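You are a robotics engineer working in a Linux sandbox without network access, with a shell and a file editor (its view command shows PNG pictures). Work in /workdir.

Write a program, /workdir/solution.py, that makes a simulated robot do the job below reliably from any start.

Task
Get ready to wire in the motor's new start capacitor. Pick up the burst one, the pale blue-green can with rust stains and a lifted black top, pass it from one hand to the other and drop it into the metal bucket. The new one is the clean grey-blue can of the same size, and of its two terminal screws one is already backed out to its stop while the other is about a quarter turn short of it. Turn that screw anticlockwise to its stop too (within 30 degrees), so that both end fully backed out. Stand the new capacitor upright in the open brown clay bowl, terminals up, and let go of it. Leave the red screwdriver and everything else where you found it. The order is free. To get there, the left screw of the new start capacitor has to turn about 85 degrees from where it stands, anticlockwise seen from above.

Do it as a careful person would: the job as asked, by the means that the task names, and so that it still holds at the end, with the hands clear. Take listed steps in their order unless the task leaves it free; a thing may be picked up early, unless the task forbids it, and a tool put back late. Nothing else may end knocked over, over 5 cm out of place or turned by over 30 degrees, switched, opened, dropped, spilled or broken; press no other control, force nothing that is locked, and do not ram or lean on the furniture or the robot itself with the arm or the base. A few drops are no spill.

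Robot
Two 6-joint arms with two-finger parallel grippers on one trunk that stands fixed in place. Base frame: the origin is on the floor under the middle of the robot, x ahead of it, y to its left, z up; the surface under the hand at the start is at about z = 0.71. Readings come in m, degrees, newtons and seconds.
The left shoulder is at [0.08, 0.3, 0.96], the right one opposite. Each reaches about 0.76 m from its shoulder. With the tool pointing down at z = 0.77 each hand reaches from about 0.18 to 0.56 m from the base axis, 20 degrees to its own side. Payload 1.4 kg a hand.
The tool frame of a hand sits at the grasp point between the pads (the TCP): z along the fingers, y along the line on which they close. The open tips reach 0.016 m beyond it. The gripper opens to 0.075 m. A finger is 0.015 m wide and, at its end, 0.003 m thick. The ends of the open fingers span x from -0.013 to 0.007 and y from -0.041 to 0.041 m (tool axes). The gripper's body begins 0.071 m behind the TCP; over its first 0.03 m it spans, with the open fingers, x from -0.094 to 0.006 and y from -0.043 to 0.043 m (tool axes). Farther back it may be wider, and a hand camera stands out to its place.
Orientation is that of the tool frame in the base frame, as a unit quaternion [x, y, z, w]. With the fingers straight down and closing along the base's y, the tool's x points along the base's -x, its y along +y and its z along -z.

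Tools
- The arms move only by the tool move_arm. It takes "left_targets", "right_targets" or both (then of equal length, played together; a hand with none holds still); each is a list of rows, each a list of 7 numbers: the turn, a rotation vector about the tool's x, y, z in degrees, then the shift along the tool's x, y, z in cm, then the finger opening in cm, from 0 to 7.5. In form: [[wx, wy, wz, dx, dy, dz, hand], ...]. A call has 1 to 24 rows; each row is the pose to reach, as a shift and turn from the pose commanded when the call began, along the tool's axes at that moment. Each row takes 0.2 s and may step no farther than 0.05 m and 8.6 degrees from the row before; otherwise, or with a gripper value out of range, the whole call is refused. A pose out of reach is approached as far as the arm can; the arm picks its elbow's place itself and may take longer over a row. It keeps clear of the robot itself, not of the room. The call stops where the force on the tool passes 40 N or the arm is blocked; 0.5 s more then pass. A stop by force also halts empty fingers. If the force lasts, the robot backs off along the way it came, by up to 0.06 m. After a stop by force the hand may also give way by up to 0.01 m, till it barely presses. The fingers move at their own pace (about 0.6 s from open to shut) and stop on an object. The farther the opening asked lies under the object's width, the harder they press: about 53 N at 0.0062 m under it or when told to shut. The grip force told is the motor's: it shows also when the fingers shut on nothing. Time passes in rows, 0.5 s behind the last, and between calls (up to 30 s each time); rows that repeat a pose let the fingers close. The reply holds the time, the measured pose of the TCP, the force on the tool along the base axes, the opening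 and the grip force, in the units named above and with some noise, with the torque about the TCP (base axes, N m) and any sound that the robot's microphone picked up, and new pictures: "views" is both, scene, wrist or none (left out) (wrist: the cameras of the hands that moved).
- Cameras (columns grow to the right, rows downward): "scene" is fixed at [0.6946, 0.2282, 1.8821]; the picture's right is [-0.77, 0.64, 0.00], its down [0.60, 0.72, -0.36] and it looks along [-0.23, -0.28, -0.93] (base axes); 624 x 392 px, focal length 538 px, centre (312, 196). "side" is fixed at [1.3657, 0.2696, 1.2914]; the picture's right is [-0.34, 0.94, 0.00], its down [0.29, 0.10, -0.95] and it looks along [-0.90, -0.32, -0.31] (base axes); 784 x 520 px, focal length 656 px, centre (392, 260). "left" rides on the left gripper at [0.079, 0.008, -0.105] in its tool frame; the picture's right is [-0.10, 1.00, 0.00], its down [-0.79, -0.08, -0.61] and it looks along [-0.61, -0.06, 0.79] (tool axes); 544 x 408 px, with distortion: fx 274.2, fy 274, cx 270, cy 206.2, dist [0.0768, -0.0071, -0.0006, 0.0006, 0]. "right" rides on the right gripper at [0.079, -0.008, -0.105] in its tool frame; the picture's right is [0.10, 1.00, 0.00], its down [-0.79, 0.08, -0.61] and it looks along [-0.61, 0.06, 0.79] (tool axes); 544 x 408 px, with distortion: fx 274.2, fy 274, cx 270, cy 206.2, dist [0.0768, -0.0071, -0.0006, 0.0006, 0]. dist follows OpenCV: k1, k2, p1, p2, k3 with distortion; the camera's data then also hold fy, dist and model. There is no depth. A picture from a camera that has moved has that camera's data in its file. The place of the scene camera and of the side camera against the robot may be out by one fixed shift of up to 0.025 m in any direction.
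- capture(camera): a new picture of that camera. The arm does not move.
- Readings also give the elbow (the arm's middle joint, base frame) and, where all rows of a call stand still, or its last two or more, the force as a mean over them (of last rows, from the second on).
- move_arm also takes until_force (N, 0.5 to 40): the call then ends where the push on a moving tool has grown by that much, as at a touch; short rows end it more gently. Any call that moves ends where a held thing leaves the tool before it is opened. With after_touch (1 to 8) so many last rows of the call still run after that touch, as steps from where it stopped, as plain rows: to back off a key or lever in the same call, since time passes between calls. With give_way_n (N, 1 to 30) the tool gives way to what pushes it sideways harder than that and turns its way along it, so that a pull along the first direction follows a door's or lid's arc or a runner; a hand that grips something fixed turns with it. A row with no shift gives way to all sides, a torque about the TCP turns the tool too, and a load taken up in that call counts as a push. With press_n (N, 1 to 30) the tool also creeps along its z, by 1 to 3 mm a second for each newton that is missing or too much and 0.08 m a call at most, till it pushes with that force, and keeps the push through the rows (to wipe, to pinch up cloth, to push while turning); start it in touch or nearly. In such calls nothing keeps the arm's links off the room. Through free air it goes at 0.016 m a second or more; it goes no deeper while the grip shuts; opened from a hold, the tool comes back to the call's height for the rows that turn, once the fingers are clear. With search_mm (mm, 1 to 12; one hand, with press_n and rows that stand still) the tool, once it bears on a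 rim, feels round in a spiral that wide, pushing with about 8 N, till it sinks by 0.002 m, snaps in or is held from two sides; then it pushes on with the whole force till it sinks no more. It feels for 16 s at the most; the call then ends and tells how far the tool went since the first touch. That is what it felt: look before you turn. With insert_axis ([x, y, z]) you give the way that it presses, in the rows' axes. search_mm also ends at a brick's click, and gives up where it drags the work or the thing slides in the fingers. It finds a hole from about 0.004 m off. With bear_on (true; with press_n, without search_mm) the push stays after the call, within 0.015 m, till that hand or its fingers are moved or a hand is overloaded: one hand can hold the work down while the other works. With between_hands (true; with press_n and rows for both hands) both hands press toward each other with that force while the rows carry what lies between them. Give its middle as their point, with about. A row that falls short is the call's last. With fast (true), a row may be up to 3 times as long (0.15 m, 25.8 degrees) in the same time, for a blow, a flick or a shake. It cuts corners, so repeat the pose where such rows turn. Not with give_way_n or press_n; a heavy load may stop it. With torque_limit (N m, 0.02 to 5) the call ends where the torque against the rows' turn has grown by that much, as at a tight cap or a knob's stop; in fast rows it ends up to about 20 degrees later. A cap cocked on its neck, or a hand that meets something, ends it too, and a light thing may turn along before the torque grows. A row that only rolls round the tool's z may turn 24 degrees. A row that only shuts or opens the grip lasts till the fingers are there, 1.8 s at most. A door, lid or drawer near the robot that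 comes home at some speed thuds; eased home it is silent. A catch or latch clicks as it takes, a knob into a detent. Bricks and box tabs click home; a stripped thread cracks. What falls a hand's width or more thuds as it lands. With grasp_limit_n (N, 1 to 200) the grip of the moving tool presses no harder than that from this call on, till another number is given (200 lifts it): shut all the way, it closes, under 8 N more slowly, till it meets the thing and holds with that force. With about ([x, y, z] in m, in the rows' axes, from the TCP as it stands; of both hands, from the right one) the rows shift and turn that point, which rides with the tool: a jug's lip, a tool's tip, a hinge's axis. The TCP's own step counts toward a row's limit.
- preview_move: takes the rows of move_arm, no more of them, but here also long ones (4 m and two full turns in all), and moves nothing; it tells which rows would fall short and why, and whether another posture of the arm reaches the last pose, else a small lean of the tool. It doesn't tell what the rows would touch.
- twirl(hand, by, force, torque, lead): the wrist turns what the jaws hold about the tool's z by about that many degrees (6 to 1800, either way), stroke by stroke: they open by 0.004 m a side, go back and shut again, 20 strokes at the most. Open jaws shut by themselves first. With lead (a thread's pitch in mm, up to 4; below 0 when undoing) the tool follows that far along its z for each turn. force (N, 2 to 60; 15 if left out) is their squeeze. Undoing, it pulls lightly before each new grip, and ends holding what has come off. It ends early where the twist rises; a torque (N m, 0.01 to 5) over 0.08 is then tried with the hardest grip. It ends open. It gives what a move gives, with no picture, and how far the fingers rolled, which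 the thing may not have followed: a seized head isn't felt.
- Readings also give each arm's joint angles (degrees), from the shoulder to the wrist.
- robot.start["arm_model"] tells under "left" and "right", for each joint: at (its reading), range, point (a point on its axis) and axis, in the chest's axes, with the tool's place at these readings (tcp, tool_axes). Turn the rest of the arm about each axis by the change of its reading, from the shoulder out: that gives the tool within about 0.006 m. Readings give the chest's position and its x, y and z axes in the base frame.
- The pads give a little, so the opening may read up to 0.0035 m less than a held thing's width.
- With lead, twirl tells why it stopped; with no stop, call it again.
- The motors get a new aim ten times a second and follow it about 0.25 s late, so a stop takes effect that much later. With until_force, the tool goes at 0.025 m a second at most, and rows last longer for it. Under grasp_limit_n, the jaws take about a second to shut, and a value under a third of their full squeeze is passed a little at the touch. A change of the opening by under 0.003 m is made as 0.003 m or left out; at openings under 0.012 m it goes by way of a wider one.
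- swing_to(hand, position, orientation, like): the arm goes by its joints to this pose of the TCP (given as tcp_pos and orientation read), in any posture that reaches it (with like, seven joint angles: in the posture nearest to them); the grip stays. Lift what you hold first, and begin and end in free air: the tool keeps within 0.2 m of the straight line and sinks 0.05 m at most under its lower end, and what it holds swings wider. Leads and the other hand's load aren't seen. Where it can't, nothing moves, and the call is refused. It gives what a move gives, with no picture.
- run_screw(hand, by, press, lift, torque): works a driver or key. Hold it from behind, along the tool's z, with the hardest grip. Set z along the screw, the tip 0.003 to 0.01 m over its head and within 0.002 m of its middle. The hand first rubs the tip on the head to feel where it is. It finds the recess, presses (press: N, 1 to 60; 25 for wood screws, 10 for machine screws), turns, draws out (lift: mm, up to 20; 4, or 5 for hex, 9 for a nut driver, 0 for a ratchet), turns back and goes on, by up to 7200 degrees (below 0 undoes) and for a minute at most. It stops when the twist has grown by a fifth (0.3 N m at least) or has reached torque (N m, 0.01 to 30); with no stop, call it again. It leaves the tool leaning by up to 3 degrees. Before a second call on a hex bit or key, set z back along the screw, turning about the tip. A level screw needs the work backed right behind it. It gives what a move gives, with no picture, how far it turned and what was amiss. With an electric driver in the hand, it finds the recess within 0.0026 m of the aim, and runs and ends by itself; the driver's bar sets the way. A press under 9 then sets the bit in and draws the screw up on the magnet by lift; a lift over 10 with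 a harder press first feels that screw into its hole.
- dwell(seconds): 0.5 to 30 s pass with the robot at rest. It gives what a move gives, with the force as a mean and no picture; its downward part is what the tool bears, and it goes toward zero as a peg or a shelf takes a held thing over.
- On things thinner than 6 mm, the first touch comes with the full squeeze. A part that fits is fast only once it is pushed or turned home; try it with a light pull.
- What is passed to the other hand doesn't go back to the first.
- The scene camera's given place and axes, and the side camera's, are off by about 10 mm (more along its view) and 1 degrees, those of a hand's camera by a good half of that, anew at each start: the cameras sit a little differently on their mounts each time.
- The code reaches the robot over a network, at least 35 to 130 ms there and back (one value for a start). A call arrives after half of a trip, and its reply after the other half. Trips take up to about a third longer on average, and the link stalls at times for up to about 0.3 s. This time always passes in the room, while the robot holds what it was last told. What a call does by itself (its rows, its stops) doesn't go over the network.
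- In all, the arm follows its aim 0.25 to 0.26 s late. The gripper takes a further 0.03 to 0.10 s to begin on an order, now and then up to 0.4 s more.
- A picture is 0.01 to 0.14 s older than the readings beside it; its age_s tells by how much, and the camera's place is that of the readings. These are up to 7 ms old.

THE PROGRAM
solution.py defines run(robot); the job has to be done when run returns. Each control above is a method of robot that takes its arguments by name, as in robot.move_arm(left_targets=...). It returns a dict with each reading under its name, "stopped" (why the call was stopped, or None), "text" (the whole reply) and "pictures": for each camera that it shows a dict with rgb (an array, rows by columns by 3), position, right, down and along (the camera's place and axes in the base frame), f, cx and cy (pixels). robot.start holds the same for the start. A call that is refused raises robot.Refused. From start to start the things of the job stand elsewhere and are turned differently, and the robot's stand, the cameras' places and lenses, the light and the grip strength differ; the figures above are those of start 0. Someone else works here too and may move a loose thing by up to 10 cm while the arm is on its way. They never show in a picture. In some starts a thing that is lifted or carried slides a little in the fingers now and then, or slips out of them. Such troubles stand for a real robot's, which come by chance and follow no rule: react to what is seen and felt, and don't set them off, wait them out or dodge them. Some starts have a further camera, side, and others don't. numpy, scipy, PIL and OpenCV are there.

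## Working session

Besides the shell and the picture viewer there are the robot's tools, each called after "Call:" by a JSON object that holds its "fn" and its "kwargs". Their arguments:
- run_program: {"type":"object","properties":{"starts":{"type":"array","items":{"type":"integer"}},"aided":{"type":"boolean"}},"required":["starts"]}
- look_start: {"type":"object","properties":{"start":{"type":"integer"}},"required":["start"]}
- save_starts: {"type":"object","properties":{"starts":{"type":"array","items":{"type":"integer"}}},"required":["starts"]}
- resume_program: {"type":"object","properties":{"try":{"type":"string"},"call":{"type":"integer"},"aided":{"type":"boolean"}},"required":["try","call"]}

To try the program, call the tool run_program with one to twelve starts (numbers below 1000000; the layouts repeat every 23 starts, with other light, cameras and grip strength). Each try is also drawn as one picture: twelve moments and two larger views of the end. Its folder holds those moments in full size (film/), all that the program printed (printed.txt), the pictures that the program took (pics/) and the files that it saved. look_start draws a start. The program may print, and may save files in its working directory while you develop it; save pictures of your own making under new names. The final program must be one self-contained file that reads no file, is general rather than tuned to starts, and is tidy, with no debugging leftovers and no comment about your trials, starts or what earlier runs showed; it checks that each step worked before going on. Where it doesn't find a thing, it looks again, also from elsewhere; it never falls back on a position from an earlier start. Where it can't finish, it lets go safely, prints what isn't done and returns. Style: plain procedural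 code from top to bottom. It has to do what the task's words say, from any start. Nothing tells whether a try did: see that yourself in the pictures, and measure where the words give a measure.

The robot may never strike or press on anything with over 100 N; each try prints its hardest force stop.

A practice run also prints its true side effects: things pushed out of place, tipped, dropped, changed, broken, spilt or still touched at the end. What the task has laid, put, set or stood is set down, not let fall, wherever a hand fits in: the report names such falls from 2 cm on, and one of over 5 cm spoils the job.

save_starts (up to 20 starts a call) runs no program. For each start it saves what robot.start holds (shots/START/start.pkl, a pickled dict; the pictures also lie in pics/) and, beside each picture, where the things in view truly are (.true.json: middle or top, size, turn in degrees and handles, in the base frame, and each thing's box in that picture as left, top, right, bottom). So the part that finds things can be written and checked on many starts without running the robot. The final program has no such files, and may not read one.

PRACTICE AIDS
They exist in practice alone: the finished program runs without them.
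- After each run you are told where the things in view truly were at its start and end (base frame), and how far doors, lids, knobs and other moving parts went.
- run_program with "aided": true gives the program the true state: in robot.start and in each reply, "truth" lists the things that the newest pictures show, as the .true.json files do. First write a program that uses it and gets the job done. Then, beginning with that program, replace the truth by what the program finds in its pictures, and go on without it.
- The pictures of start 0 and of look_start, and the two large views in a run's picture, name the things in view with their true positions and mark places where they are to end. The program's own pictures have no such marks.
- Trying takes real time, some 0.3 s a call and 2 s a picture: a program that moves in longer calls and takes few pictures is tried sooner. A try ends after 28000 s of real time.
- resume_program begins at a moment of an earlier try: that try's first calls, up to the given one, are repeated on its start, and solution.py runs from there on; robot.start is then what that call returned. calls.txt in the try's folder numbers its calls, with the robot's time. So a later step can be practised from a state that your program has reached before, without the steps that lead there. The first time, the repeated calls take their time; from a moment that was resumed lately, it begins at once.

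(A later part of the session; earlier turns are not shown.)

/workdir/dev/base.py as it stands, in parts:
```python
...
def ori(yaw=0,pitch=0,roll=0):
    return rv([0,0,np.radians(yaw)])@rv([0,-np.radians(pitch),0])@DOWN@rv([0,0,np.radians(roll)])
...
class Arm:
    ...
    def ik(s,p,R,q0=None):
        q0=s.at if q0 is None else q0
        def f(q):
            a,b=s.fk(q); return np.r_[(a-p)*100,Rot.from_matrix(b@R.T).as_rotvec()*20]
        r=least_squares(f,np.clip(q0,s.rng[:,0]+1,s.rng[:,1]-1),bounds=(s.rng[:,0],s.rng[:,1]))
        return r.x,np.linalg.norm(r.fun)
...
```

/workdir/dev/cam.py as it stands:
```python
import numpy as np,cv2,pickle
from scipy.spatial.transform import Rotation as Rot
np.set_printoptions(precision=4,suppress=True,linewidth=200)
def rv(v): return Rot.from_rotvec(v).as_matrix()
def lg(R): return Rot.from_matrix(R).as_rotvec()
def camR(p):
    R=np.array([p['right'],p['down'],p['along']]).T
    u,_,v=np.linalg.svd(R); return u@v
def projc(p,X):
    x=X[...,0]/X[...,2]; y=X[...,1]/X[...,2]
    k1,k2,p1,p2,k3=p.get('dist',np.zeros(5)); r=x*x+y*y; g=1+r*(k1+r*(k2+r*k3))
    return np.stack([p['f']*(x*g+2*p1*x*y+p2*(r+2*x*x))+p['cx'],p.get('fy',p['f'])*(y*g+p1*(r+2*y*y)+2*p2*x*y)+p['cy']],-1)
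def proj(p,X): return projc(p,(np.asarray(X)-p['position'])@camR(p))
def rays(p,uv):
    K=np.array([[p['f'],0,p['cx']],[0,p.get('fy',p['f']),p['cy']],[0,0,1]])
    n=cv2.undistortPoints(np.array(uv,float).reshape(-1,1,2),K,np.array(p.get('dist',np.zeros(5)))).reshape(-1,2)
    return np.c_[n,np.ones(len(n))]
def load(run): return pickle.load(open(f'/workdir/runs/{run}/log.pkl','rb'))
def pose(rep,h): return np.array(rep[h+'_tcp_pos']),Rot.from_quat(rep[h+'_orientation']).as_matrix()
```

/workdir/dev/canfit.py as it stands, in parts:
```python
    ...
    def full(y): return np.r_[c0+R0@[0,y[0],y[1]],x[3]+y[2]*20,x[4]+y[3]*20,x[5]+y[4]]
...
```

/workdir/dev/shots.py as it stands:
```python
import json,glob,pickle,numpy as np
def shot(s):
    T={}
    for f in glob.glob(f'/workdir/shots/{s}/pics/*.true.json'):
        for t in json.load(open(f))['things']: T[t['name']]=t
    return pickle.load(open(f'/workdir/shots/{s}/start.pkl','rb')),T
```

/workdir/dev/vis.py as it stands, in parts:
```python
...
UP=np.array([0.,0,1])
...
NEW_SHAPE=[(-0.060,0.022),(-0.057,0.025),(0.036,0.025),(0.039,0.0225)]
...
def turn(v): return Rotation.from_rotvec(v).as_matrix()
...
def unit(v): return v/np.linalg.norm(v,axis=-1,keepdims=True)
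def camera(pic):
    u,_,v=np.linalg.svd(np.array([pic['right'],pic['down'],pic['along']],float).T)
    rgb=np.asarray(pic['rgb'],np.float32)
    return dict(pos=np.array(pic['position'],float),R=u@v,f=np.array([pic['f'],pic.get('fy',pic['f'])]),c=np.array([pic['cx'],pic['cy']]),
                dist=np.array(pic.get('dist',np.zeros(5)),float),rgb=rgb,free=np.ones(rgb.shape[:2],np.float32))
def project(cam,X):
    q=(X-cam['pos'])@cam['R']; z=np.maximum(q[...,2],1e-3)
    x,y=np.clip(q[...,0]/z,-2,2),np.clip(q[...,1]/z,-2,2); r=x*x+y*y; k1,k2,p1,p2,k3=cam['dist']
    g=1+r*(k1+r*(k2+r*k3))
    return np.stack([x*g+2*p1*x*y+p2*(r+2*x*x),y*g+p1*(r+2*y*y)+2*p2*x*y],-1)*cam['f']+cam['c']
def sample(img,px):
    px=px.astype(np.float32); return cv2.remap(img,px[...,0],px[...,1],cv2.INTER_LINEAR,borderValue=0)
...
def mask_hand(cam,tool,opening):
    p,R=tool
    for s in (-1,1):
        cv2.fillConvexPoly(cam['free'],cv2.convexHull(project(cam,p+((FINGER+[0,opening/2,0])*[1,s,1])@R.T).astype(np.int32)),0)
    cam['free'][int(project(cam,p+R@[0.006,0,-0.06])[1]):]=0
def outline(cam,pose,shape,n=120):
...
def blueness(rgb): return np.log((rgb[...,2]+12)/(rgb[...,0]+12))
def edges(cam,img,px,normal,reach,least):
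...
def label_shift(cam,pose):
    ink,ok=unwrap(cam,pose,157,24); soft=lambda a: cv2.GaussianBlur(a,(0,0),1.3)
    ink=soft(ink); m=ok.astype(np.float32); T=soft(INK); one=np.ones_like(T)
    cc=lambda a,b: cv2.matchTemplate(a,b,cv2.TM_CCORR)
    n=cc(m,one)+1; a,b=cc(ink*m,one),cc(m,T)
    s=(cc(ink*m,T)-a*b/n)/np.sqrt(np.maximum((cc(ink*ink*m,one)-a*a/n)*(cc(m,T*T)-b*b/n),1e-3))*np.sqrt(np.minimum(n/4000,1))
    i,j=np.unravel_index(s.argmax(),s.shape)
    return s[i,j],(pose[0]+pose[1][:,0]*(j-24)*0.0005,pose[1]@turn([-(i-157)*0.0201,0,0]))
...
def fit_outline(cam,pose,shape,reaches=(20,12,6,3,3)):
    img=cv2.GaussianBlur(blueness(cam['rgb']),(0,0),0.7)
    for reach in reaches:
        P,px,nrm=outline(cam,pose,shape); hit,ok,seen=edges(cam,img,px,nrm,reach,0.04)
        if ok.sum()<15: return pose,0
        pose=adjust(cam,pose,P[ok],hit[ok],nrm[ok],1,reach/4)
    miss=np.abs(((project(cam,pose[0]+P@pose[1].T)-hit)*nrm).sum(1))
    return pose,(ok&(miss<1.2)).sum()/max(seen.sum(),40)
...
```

View /workdir/dev/m1.png

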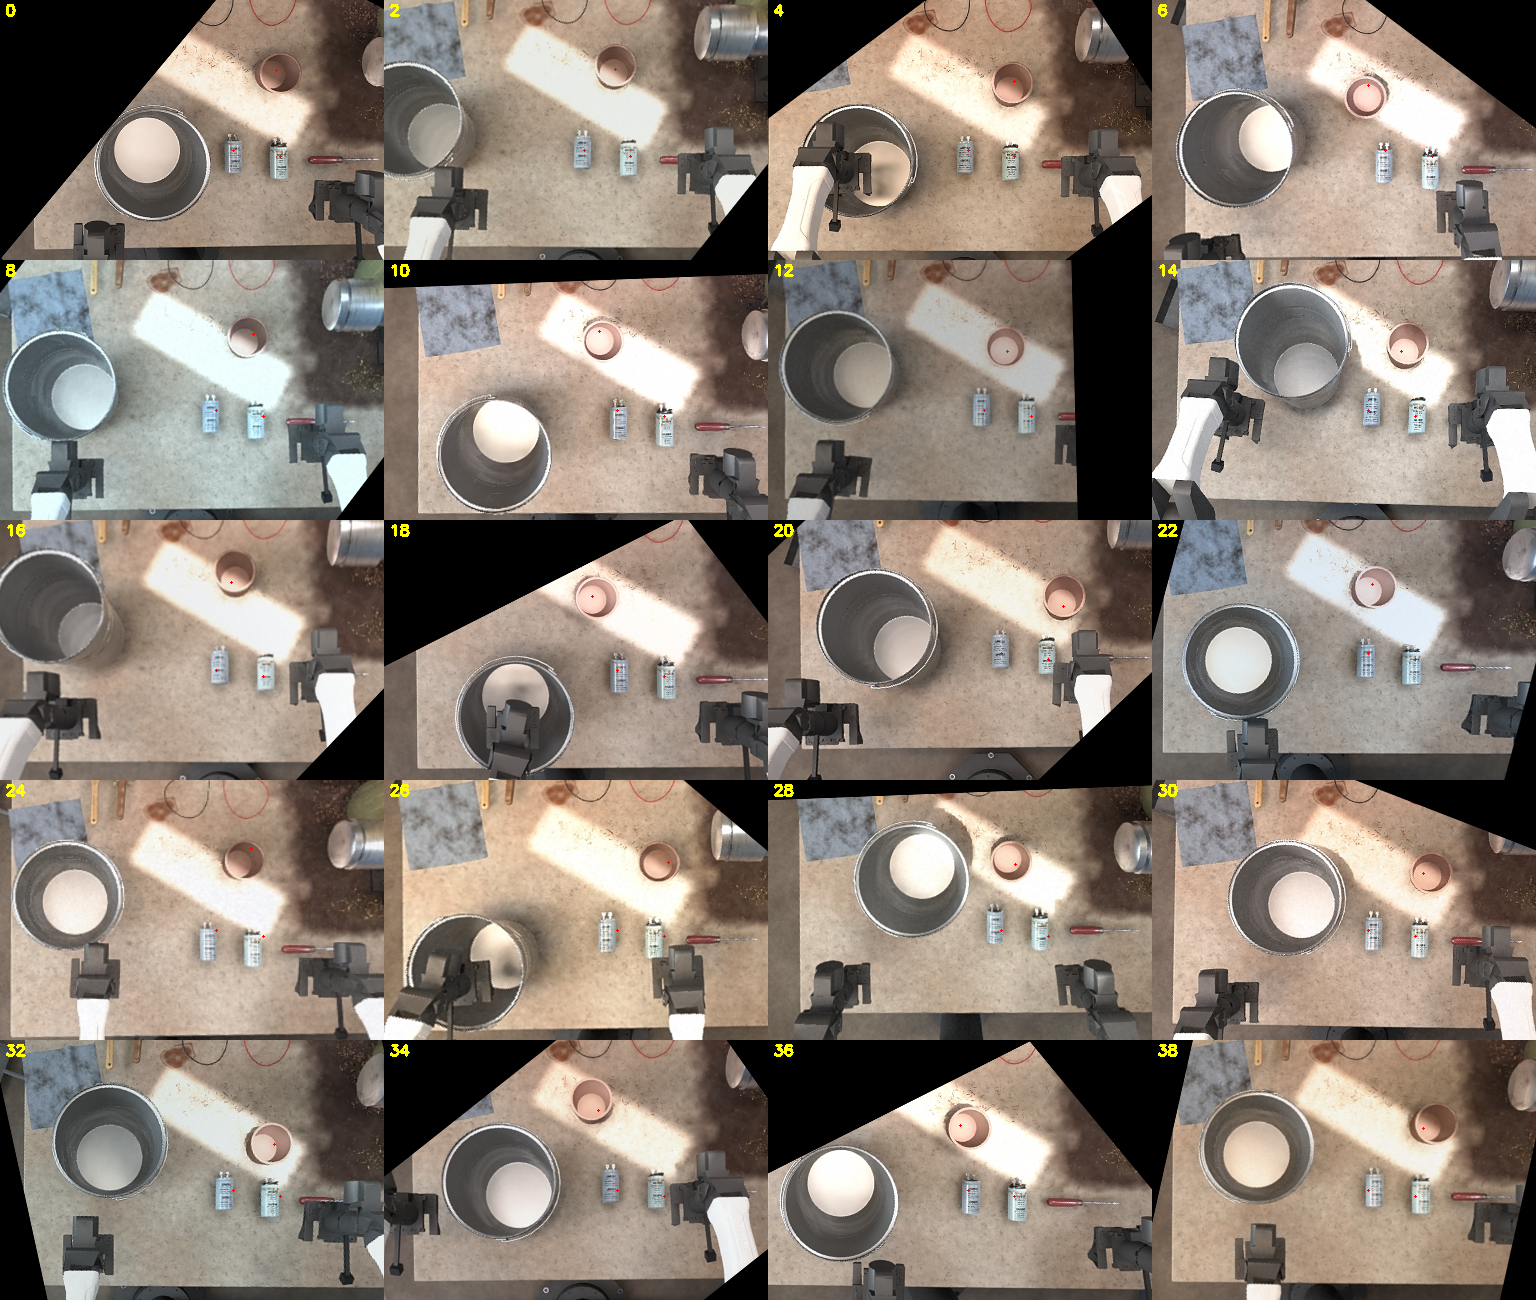

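```bash
cd /workdir; cat > dev/find.py <<'E'
from vis import *
CELL=0.004
GRID=np.stack(np.meshgrid(np.arange(0.16,1.0,CELL),np.arange(-0.62,0.68,CELL),indexing='ij'),-1)
def from_above(cam,z):
    px=project(cam,np.dstack([GRID,np.full(GRID.shape[:2],z)]))
    return np.log(sample(cam['rgb'],px)+12),(sample(cam['free'],px)>0.99).astype(np.float32)
def peaks(score,n,apart):
    out=[]; score=score.copy()
    for _ in range(n):
        i=np.unravel_index(score.argmax(),score.shape); out.append((score[i],i))
        score[np.linalg.norm(GRID-GRID[i],axis=-1)<apart]=-1
    return out
def ring_score(cam,z,radii):
    top,ok=from_above(cam,z); top=cv2.GaussianBlur(top,(0,0),0.6)
    gx,gy=np.gradient(top,axis=(0,1)); norm=((gx*gx+gy*gy).sum(2)+0.004)/(cv2.erode(ok,np.ones((5,5)))+1e-6)
    n=int(max(radii)/CELL)+3; x,y=np.mgrid[-n:n+1,-n:n+1]*CELL; r=np.hypot(x,y)+1e-9
    k=sum(np.exp(-0.5*((r-R)/0.003)**2) for R in radii); k/=k.sum()
    f=lambda a,b: cv2.filter2D(a.astype(np.float32),-1,b.astype(np.float32),borderType=cv2.BORDER_CONSTANT)
    return f((gx*gx-gy*gy).sum(2)/norm,k*(x*x-y*y)/r/r)+f(2*(gx*gy).sum(2)/norm,k*2*x*y/r/r),top,ok
def table_colour(cam):
    top,ok=from_above(cam,0.71); m=(ok>0)&(GRID[...,0]>0.3)&(GRID[...,0]<0.62)&(abs(GRID[...,1])<0.38)&(top.max(2)<5.55)
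    c=top[m]; c=c[c[:,1]>=np.median(c[:,1])]
    return np.median(c,0)
def can_spots(cam,n=4):
    top,ok=from_above(cam,0.742); top=top-table_colour(cam)
    blue=np.clip(top[...,2]-top[...,0],0,0.4)*np.clip((top[...,1]+0.9)/0.4,0,1)*ok
    x,y=np.mgrid[-22:23,-22:23]*CELL; S=[]; yaws=np.radians(np.arange(0,180,15))
    for a in yaws:
        u,v=abs(x*np.cos(a)+y*np.sin(a)),abs(y*np.cos(a)-x*np.sin(a))
        inner=(u<0.046)&(v<0.022); outer=(u<0.075)&(v<0.046)&~((u<0.058)&(v<0.030))
        S.append(cv2.filter2D(blue,-1,(inner/inner.sum()-outer/outer.sum()).astype(np.float32),borderType=cv2.BORDER_CONSTANT))
    S=np.array(S)
    return [(s,(np.r_[GRID[i],0.735],turn(UP*yaws[S[:,i[0],i[1]].argmax()]))) for s,i in peaks(S.max(0),n,0.045)]
def can_colour(cam,pose):
    P=pose[0]+np.outer(np.linspace(-0.035,0.035,15),pose[1][:,0]); d=unit(cam['pos']-pose[0]); side=unit(np.cross(d,pose[1][:,0]))
    px=project(cam,P[:,None]+np.outer(np.linspace(-0.017,0.017,7),side)); c=np.log(sample(cam['rgb'],px)+12)[sample(cam['free'],px)>0.99]
    c=c-table_colour(cam); c=c[c[:,2]-c[:,0]>=np.median(c[:,2]-c[:,0])]
    return np.median(c[:,2]-c[:,0]),np.median(c[:,1]-(c[:,0]+c[:,2])/2),np.median(c[:,1])
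E
cat > dev/t.py <<'E'
import sys; sys.path.insert(0,'/workdir/dev')
from find import *
from shots import shot
import time
np.set_printoptions(precision=3,suppress=True,linewidth=200)
SH=[(u+0.0105,r) for u,r in NEW_SHAPE]
for s in range(0,40):
    st,T=shot(s); cam=camera(st['pictures']['scene']); t0=time.time(); out='%2d f%3d '%(s,cam['f'][0])
    for sc,ps in can_spots(cam):
        n=min(('new start capacitor','burst start capacitor'),key=lambda n:np.linalg.norm(ps[0]-T[n]['centre'])); d=ps[0]-T[n]['centre']+[0.0105,0,0]
        p2,q=fit_outline(cam,ps,SH,(3,2,2))
        out+='| %s %.2f q%.2f %s '%(n[0] if np.linalg.norm(d)<0.06 else '-',sc,q,np.array(can_colour(cam,ps))[:2])
    S,top,ok=ring_score(cam,0.968,[0.131,0.139]); pk=peaks(S,2,0.06); out+='|| bucket %.2f %.2f %s'%(pk[0][0],pk[1][0],GRID[pk[0][1]]-T['metal bucket']['centre'][:2])
    S,top,ok=ring_score(cam,0.786,[0.054,0.061]); pk=peaks(S,2,0.04); out+=' bowl %.2f %.2f %s'%(pk[0][0],pk[1][0],GRID[pk[0][1]]-T['clay bowl']['centre'][:2])
    print(out)
print(time.time()-t0)
E
python3 dev/t.py
```

```text
 0 f538 | n 0.23 q0.97 [0.257 0.005] | b 0.19 q0.93 [0.241 0.038] | - 0.18 q0.43 [ 0.251 -0.013] | - 0.14 q0.55 [ 0.18  -0.004] || bucket 0.52 0.28 [-0.014 -0.007] bowl 0.57 0.37 [-0.009  0.001]
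 1 f394 | n 0.27 q1.00 [0.301 0.007] | b 0.19 q0.93 [0.263 0.037] | - 0.18 q0.44 [ 0.369 -0.022] | - 0.17 q0.50 [ 0.266 -0.013] || bucket 0.68 0.24 [-0.002  0.018] bowl 0.65 0.42 [0.005 0.03 ]
 2 f351 | n 0.26 q0.99 [0.284 0.011] | - 0.20 q0.85 [ 0.384 -0.018] | b 0.19 q0.92 [0.247 0.034] | - 0.16 q0.42 [ 0.311 -0.007] || bucket 0.74 0.22 [0.009 0.008] bowl 0.57 0.36 [0.002 0.003]
 3 f313 | n 0.24 q1.00 [0.26  0.007] | - 0.19 q0.78 [ 0.294 -0.008] | b 0.17 q0.93 [0.245 0.035] | - 0.15 q0.52 [ 0.267 -0.012] || bucket 0.49 0.21 [0.    0.012] bowl 0.69 0.39 [0.004 0.014]
 4 f507 | n 0.24 q1.00 [ 0.284 -0.001] | - 0.22 q0.73 [ 0.27  -0.015] | b 0.17 q0.93 [0.272 0.032] | - 0.17 q0.58 [ 0.291 -0.009] || bucket 0.44 0.23 [-0.005  0.008] bowl 0.56 0.42 [-0.015  0.012]
 5 f402 | n 0.25 q1.00 [0.279 0.004] | b 0.19 q0.93 [0.255 0.032] | - 0.15 q0.42 [ 0.271 -0.015] | - 0.15 q0.46 [ 0.27  -0.011] || bucket 0.60 0.24 [-0.002 -0.017] bowl 0.61 0.36 [-0.002 -0.01 ]
 6 f363 | n 0.25 q0.98 [ 0.293 -0.002] | b 0.19 q0.92 [0.271 0.031] | - 0.16 q0.52 [ 0.269 -0.013] | - 0.15 q0.48 [ 0.275 -0.013] || bucket 0.66 0.25 [-0.036  0.004] bowl 0.72 0.38 [-0.037  0.008]
 7 f487 | n 0.27 q1.00 [0.3   0.008] | b 0.21 q0.98 [0.264 0.046] | - 0.15 q0.59 [ 0.345 -0.011] | - 0.15 q0.43 [ 0.323 -0.015] || bucket 0.58 0.23 [-0.021  0.006] bowl 0.55 0.43 [-0.032  0.009]
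 8 f383 | n 0.26 q1.00 [0.292 0.009] | - 0.20 q0.47 [ 0.384 -0.021] | - 0.19 q0.65 [ 0.33  -0.008] | b 0.17 q0.97 [0.227 0.032] || bucket 0.72 0.23 [-0.013  0.01 ] bowl 0.51 0.41 [-0.015  0.024]
 9 f352 | n 0.22 q1.00 [0.261 0.002] | b 0.17 q0.94 [0.242 0.027] | - 0.16 q0.49 [ 0.272 -0.012] | - 0.15 q0.50 [ 0.266 -0.012] || bucket 0.69 0.20 [ 0.013 -0.008] bowl 0.71 0.40 [ 0.011 -0.012]
10 f412 | n 0.25 q0.98 [ 0.288 -0.   ] | b 0.20 q0.93 [0.267 0.037] | - 0.19 q0.51 [ 0.33  -0.005] | - 0.16 q0.33 [ 0.279 -0.01 ] || bucket 0.69 0.21 [-0.024 -0.005] bowl 0.64 0.33 [-0.026 -0.005]
11 f426 | n 0.24 q1.00 [ 0.267 -0.   ] | b 0.18 q0.97 [0.242 0.033] | - 0.15 q0.53 [ 0.271 -0.012] | - 0.15 q0.53 [ 0.265 -0.014] || bucket 0.61 0.23 [ 0.01  -0.017] bowl 0.58 0.33 [ 0.008 -0.025]
12 f432 | n 0.25 q0.98 [0.284 0.   ] | b 0.18 q0.93 [0.235 0.021] | - 0.16 q0.60 [ 0.271 -0.012] | - 0.14 q0.42 [ 0.273 -0.012] || bucket 0.73 0.21 [0.011 0.004] bowl 0.60 0.37 [0.01  0.011]
13 f412 | n 0.24 q0.98 [0.266 0.004] | - 0.20 q0.38 [ 0.359 -0.02 ] | b 0.20 q0.93 [0.258 0.034] | - 0.18 q0.52 [ 0.227 -0.003] || bucket 0.68 0.23 [0.007 0.015] bowl 0.63 0.38 [0.007 0.013]
14 f485 | n 0.27 q1.00 [0.298 0.008] | - 0.21 q0.42 [ 0.367 -0.009] | b 0.20 q0.95 [0.28  0.043] | - 0.15 q0.45 [ 0.273 -0.011] || bucket 0.55 0.24 [ 0.017 -0.014] bowl 0.54 0.36 [ 0.009 -0.012]
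15 f410 | n 0.26 q0.91 [0.292 0.003] | - 0.23 q0.54 [ 0.334 -0.01 ] | b 0.21 q0.91 [0.267 0.036] | - 0.16 q0.32 [ 0.31  -0.013] || bucket 0.65 0.23 [ 0.004 -0.016] bowl 0.65 0.32 [ 0.008 -0.018]
16 f339 | n 0.27 q0.98 [0.287 0.007] | b 0.19 q0.92 [0.252 0.031] | - 0.18 q0.62 [ 0.384 -0.012] | - 0.16 q0.53 [ 0.293 -0.012] || bucket 0.71 0.25 [ 0.017 -0.008] bowl 0.65 0.43 [ 0.024 -0.008]
17 f433 | n 0.24 q0.99 [0.28  0.008] | - 0.22 q0.49 [ 0.314 -0.011] | - 0.19 q0.55 [ 0.223 -0.002] | b 0.18 q0.93 [0.253 0.032] || bucket 0.59 0.21 [-0.02   0.011] bowl 0.57 0.35 [-0.014  0.027]
18 f513 | n 0.24 q1.00 [0.253 0.001] | b 0.20 q0.94 [0.245 0.039] | - 0.13 q0.52 [0.202 0.004] | - 0.12 q0.38 [0.169 0.008] || bucket 0.66 0.25 [-0.01  -0.001] bowl 0.62 0.39 [-0.005 -0.002]
19 f519 | n 0.28 q1.00 [0.314 0.009] | - 0.23 q0.67 [ 0.367 -0.012] | b 0.20 q0.97 [0.263 0.039] | - 0.17 q0.42 [ 0.271 -0.013] || bucket 0.53 0.23 [ 0.004 -0.01 ] bowl 0.60 0.32 [ 0.    -0.001]
20 f462 | n 0.27 q1.00 [0.287 0.006] | b 0.20 q0.97 [0.267 0.044] | - 0.17 q0.42 [ 0.283 -0.013] | - 0.14 q0.24 [ 0.26  -0.011] || bucket 0.72 0.24 [0.015 0.008] bowl 0.61 0.37 [0.019 0.004]
21 f360 | n 0.26 q1.00 [0.274 0.006] | - 0.22 q0.61 [ 0.333 -0.013] | b 0.20 q0.97 [0.267 0.042] | - 0.16 q0.53 [ 0.276 -0.012] || bucket 0.72 0.26 [-0.015 -0.008] bowl 0.61 0.39 [-0.012 -0.013]
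22 f408 | n 0.23 q1.00 [0.252 0.01 ] | - 0.22 q0.40 [ 0.345 -0.011] | b 0.18 q0.97 [0.248 0.042] | - 0.16 q0.47 [ 0.274 -0.01 ] || bucket 0.63 0.29 [-0.009  0.003] bowl 0.63 0.36 [-0.013  0.001]
23 f429 | n 0.23 q1.00 [0.252 0.005] | - 0.19 q0.50 [ 0.292 -0.013] | b 0.18 q0.93 [0.242 0.043] | - 0.15 q0.60 [ 0.259 -0.012] || bucket 0.65 0.25 [-0.018  0.005] bowl 0.63 0.35 [-0.009 -0.007]
24 f340 | n 0.24 q1.00 [0.264 0.005] | - 0.20 q0.59 [ 0.36  -0.014] | b 0.18 q0.97 [0.239 0.026] | - 0.18 q0.63 [ 0.335 -0.015] || bucket 0.60 0.24 [-0.034  0.002] bowl 0.60 0.37 [-0.039  0.034]
25 f467 | n 0.27 q1.00 [0.301 0.002] | - 0.21 q0.76 [ 0.354 -0.012] | b 0.21 q0.97 [0.279 0.039] | - 0.16 q0.60 [ 0.271 -0.018] || bucket 0.60 0.21 [-0.011  0.004] bowl 0.57 0.36 [-0.006  0.015]
26 f316 | n 0.25 q1.00 [0.298 0.001] | - 0.20 q0.53 [ 0.274 -0.02 ] | - 0.20 q0.72 [ 0.273 -0.019] | - 0.19 q0.41 [ 0.273 -0.019] || bucket 0.48 0.23 [-0.008  0.036] bowl 0.71 0.41 [0.   0.03]
27 f538 | - 0.23 q0.72 [ 0.352 -0.015] | n 0.23 q1.00 [0.252 0.002] | b 0.19 q0.97 [0.243 0.036] | - 0.18 q0.63 [ 0.342 -0.013] || bucket 0.47 0.21 [-0.013  0.004] bowl 0.54 0.37 [-0.011  0.008]
28 f445 | n 0.28 q0.93 [0.298 0.009] | b 0.22 q0.87 [0.273 0.038] | - 0.20 q0.42 [ 0.316 -0.005] | - 0.15 q0.53 [ 0.271 -0.012] || bucket 0.54 0.26 [0.014 0.015] bowl 0.64 0.37 [0.014 0.018]
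29 f370 | n 0.26 q0.98 [0.285 0.005] | - 0.21 q0.47 [ 0.325 -0.011] | - 0.18 q0.49 [ 0.208 -0.013] | b 0.18 q0.95 [0.241 0.023] || bucket 0.73 0.24 [-0.012  0.024] bowl 0.64 0.38 [-0.013  0.028]
30 f437 | n 0.25 q1.00 [0.278 0.004] | b 0.19 q0.95 [0.246 0.03 ] | - 0.19 q0.48 [0.226 0.01 ] | - 0.15 q0.53 [ 0.274 -0.013] || bucket 0.61 0.22 [ 0.003 -0.018] bowl 0.48 0.39 [-0.004 -0.015]
31 f346 | n 0.22 q1.00 [ 0.263 -0.005] | b 0.16 q0.92 [0.228 0.024] | - 0.16 q0.47 [ 0.279 -0.013] | - 0.15 q0.60 [ 0.268 -0.015] || bucket 0.60 0.19 [-0.013  0.014] bowl 0.57 0.35 [-0.019  0.024]
32 f403 | n 0.28 q1.00 [0.308 0.014] | b 0.19 q0.98 [0.248 0.035] | - 0.16 q0.47 [ 0.267 -0.007] | - 0.15 q0.58 [ 0.263 -0.01 ] || bucket 0.64 0.20 [0.001 0.02 ] bowl 0.66 0.35 [-0.001  0.024]
33 f333 | n 0.23 q0.98 [ 0.277 -0.001] | b 0.18 q0.93 [0.247 0.032] | - 0.15 q0.59 [ 0.271 -0.012] | - 0.15 q0.54 [ 0.279 -0.01 ] || bucket 0.61 0.19 [-0.02   0.003] bowl 0.57 0.34 [-0.022  0.003]
34 f475 | n 0.25 q0.98 [0.266 0.009] | b 0.19 q0.97 [0.242 0.046] | - 0.17 q0.97 [ 0.237 -0.012] | n 0.11 q0.47 [0.252 0.006] || bucket 0.71 0.23 [0.018 0.019] bowl 0.63 0.42 [0.024 0.023]
35 f490 | n 0.26 q0.98 [0.277 0.004] | - 0.22 q0.48 [ 0.352 -0.019] | b 0.22 q0.95 [0.267 0.036] | - 0.17 q0.40 [ 0.336 -0.016] || bucket 0.64 0.23 [-0.009  0.02 ] bowl 0.62 0.34 [-0.006  0.027]
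36 f536 | n 0.26 q0.91 [0.283 0.004] | b 0.22 q0.92 [0.271 0.04 ] | - 0.13 q0.39 [ 0.204 -0.002] | - 0.12 q0.64 [ 0.169 -0.003] || bucket 0.63 0.23 [-0.005 -0.009] bowl 0.68 0.34 [-0.009 -0.015]
37 f538 | n 0.24 q1.00 [0.277 0.006] | - 0.22 q0.76 [ 0.339 -0.022] | b 0.19 q0.97 [0.253 0.04 ] | - 0.15 q0.29 [ 0.27 -0.01] || bucket 0.44 0.20 [0.001 0.01 ] bowl 0.63 0.37 [0.005 0.008]
38 f449 | n 0.26 q0.96 [0.299 0.003] | b 0.21 q0.97 [0.287 0.032] | - 0.18 q0.34 [ 0.267 -0.009] | - 0.16 q0.48 [ 0.269 -0.016] || bucket 0.70 0.25 [ 0.012 -0.02 ] bowl 0.60 0.34 [ 0.012 -0.022]
39 f424 | n 0.29 q0.99 [0.323 0.009] | - 0.21 q0.40 [ 0.35  -0.006] | b 0.21 q0.93 [0.286 0.04 ] | - 0.17 q0.54 [ 0.269 -0.015] || bucket 0.69 0.24 [ 0.021 -0.004] bowl 0.61 0.36 [ 0.024 -0.008]
0.40927577018737793
```

```bash
cd /workdir; cat > dev/t.py <<'E'
exec(open('/workdir/dev/base.py').read())
st=pickle.load(open('/workdir/shots/1/start.pkl','rb')); A=Arm(st,'right')
for j3 in (16,22,28):
  A.rng[2,0]=j3
  for z in (0.79,0.807,0.89):
    out=[]
    for pit in (60,65,70,75,80,85,90):
        lo,hi=0.55,0.85
        for k in range(10):
            r=(lo+hi)/2; q,e=A.ik(np.array([0.08+r,-0.3,z]),ori(0,pit),np.array([0,80,40,-30,90,0.]))
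            if e<0.02: lo=r
            else: hi=r
        out.append(lo)
    print(j3,z,np.array(out).round(3))
E
python3 dev/t.py; python3 - <<'E'
import sys; sys.path.insert(0,'/workdir/dev')
from vis import *
from shots import shot
ims=[]
for s in range(40):
    st,T=shot(s); cam=camera(st['pictures']['side']); p=np.array(st['right_tcp_pos']); R=Rotation.from_quat(st['right_orientation']).as_matrix()
    d=unit(cam['pos']-p)
    if abs(d[1])>0.75:
        X,Z=np.meshgrid(np.arange(-0.13,0.14,0.0005),np.arange(-0.24,0.04,0.0005))
        im=sample(cam['rgb'],project(cam,p+np.stack([X,0*X,Z],-1)@R.T)); im=(255*(im/255)**0.6)[...,::-1].astype(np.uint8).copy()
        for x,z in ((0,0.016),(0.079,-0.105),(-0.0445,-0.1666)): cv2.circle(im,(int((x+0.13)/0.0005),int((z+0.24)/0.0005)),3,(0,0,255),-1)
        ims.append((abs(d[1]),im))
ims=[i[1] for i in sorted(ims,key=lambda a:-a[0])][:3]; print(len(ims))
cv2.imwrite('/workdir/dev/m1.png',np.hstack(ims))
E
```

```text
16 0.79 [0.702 0.715 0.725 0.733 0.738 0.741 0.741]
16 0.807 [0.703 0.716 0.726 0.735 0.741 0.744 0.745]
16 0.89 [0.695 0.711 0.724 0.736 0.745 0.752 0.756]
22 0.79 [0.701 0.713 0.724 0.732 0.737 0.74  0.74 ]
22 0.807 [0.701 0.714 0.725 0.734 0.74  0.743 0.744]
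22 0.89 [0.694 0.709 0.723 0.735 0.744 0.751 0.755]
28 0.79 [0.699 0.711 0.721 0.729 0.734 0.737 0.737]
28 0.807 [0.699 0.712 0.723 0.731 0.737 0.74  0.741]
28 0.89 [0.691 0.707 0.721 0.732 0.741 0.748 0.752]
3
```

View /workdir/dev/m1.png

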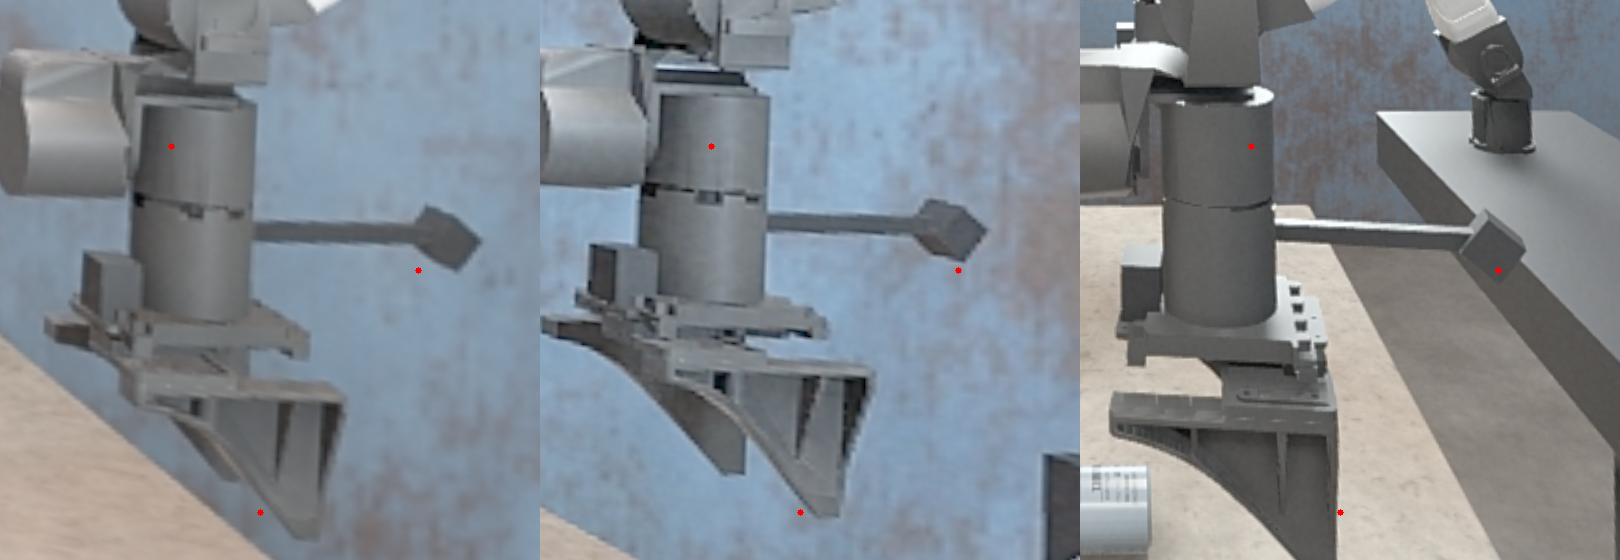

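```bash
cd /workdir; cat > dev/t.py <<'E'
import sys; sys.path.insert(0,'/workdir/dev')
from vis import *
from cam import load,pose as tpose
np.set_printoptions(precision=4,suppress=True,linewidth=200)
L=load('009_start1'); ims=[]
for i in (5,6,7):
    rep=L[i][1]; cam=camera(rep['pictures']['right']); tool=tpose(rep,'right')
    cam['pos']=cam['pos']+tool[1]@[0.0034,-0.001,0.0012]; mask_hand(cam,tool,rep['right_opening'])
    ps=(np.array([0.5295,-0.0457,0.734]),turn([0,0,0.02]))
    im=cam['rgb'][...,::-1].astype(np.uint8).copy()
    P,px,n=outline(cam,ps,NEW_SHAPE); img=cv2.GaussianBlur(blueness(cam['rgb']),(0,0),0.7); hit,ok,seen=edges(cam,img,px,n,20,0.04)
    for p,q,o in zip(px,hit,ok): cv2.circle(im,tuple(p.astype(int)),1,(0,0,255),-1); o and cv2.circle(im,tuple(q.astype(int)),1,(0,255,0),-1)
    for r in ((20,12,6,3,3),(12,6,3,3),(6,3,3)):
        p2,q=fit_outline(cam,ps,NEW_SHAPE,r); print(i,r,q,p2[0],label_shift(cam,p2)[0])
    ims.append(np.vstack([im,cv2.cvtColor(np.clip(128+img*300,0,255).astype(np.uint8),cv2.COLOR_GRAY2BGR)]))
cv2.imwrite('dev/m1.png',np.hstack(ims))
E
python3 dev/t.py; grep -h -i "reach" runs/00[4-8]*/printed.txt | head -5; python3 - <<'E'
import pickle,glob
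for f in sorted(glob.glob('/workdir/runs/*/log.pkl')):
    for e in pickle.load(open(f,'rb')):
        for l in e[1].get('text','').split('\n'):
            if 'reach' in l or 'stopped' in l or 'sound' in l: print(f[14:24],l[:300])
E
```

```text
5 (20, 12, 6, 3, 3) 0.3942307692307692 [ 0.5077 -0.0526  0.7553] 0.0
5 (12, 6, 3, 3) 0 [ 0.5166 -0.0466  0.7586] 0.0
5 (6, 3, 3) 0.6071428571428571 [ 0.5303 -0.0486  0.7344] 0.672899
6 (20, 12, 6, 3, 3) 0.7534246575342466 [ 0.5305 -0.0446  0.7341] 0.6291088
6 (12, 6, 3, 3) 0.2602739726027397 [ 0.4942 -0.0485  0.7478] 0.10748683
6 (6, 3, 3) 0.7222222222222222 [ 0.5304 -0.0446  0.7341] 0.63578427
7 (20, 12, 6, 3, 3) 0.2222222222222222 [ 0.5031 -0.0545  0.7556] 0.0
7 (12, 6, 3, 3) 0.17391304347826086 [ 0.4791 -0.0207  0.764 ] 0.38286474
7 (6, 3, 3) 0.72 [ 0.5234 -0.0486  0.7368] 0.6043741
003_start0 left hand out of reach, approached as far as the arm can: row 4 (row 4: joint 4 at its end (1 is at the shoulder); short by 0.005 m and 0.0 degrees)
004_start1 stopped in row 8 (right hand): the force on the tool changed by as much as was asked; the commanded pose now lies on the row's line, as far along as the tool got
005_start1 right hand out of reach, approached as far as the arm can: row 1 (row 1: joint 4 at its end (1 is at the shoulder); short by 0.02 m and 0.0 degrees)
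006_start1 right hand out of reach, approached as far as the arm can: row 4 (row 4: joint 4 at its end (1 is at the shoulder); short by 0.018 m and 4.0 degrees)
006_start1 right hand out of reach, approached as far as the arm can: row 4 (row 4: joint 4 at its end (1 is at the shoulder); short by 0.002 m and 8.0 degrees)
008_start1 stopped in row 7 (right hand): the force on the tool changed by as much as was asked; the commanded pose now lies on the row's line, as far along as the tool got
008_start8 stopped in row 7 (right hand): the force on the tool changed by as much as was asked; the commanded pose now lies on the row's line, as far along as the tool got
009_start1 stopped in row 9 (right hand): the force on the tool changed by as much as was asked; the commanded pose now lies on the row's line, as far along as the tool got
```

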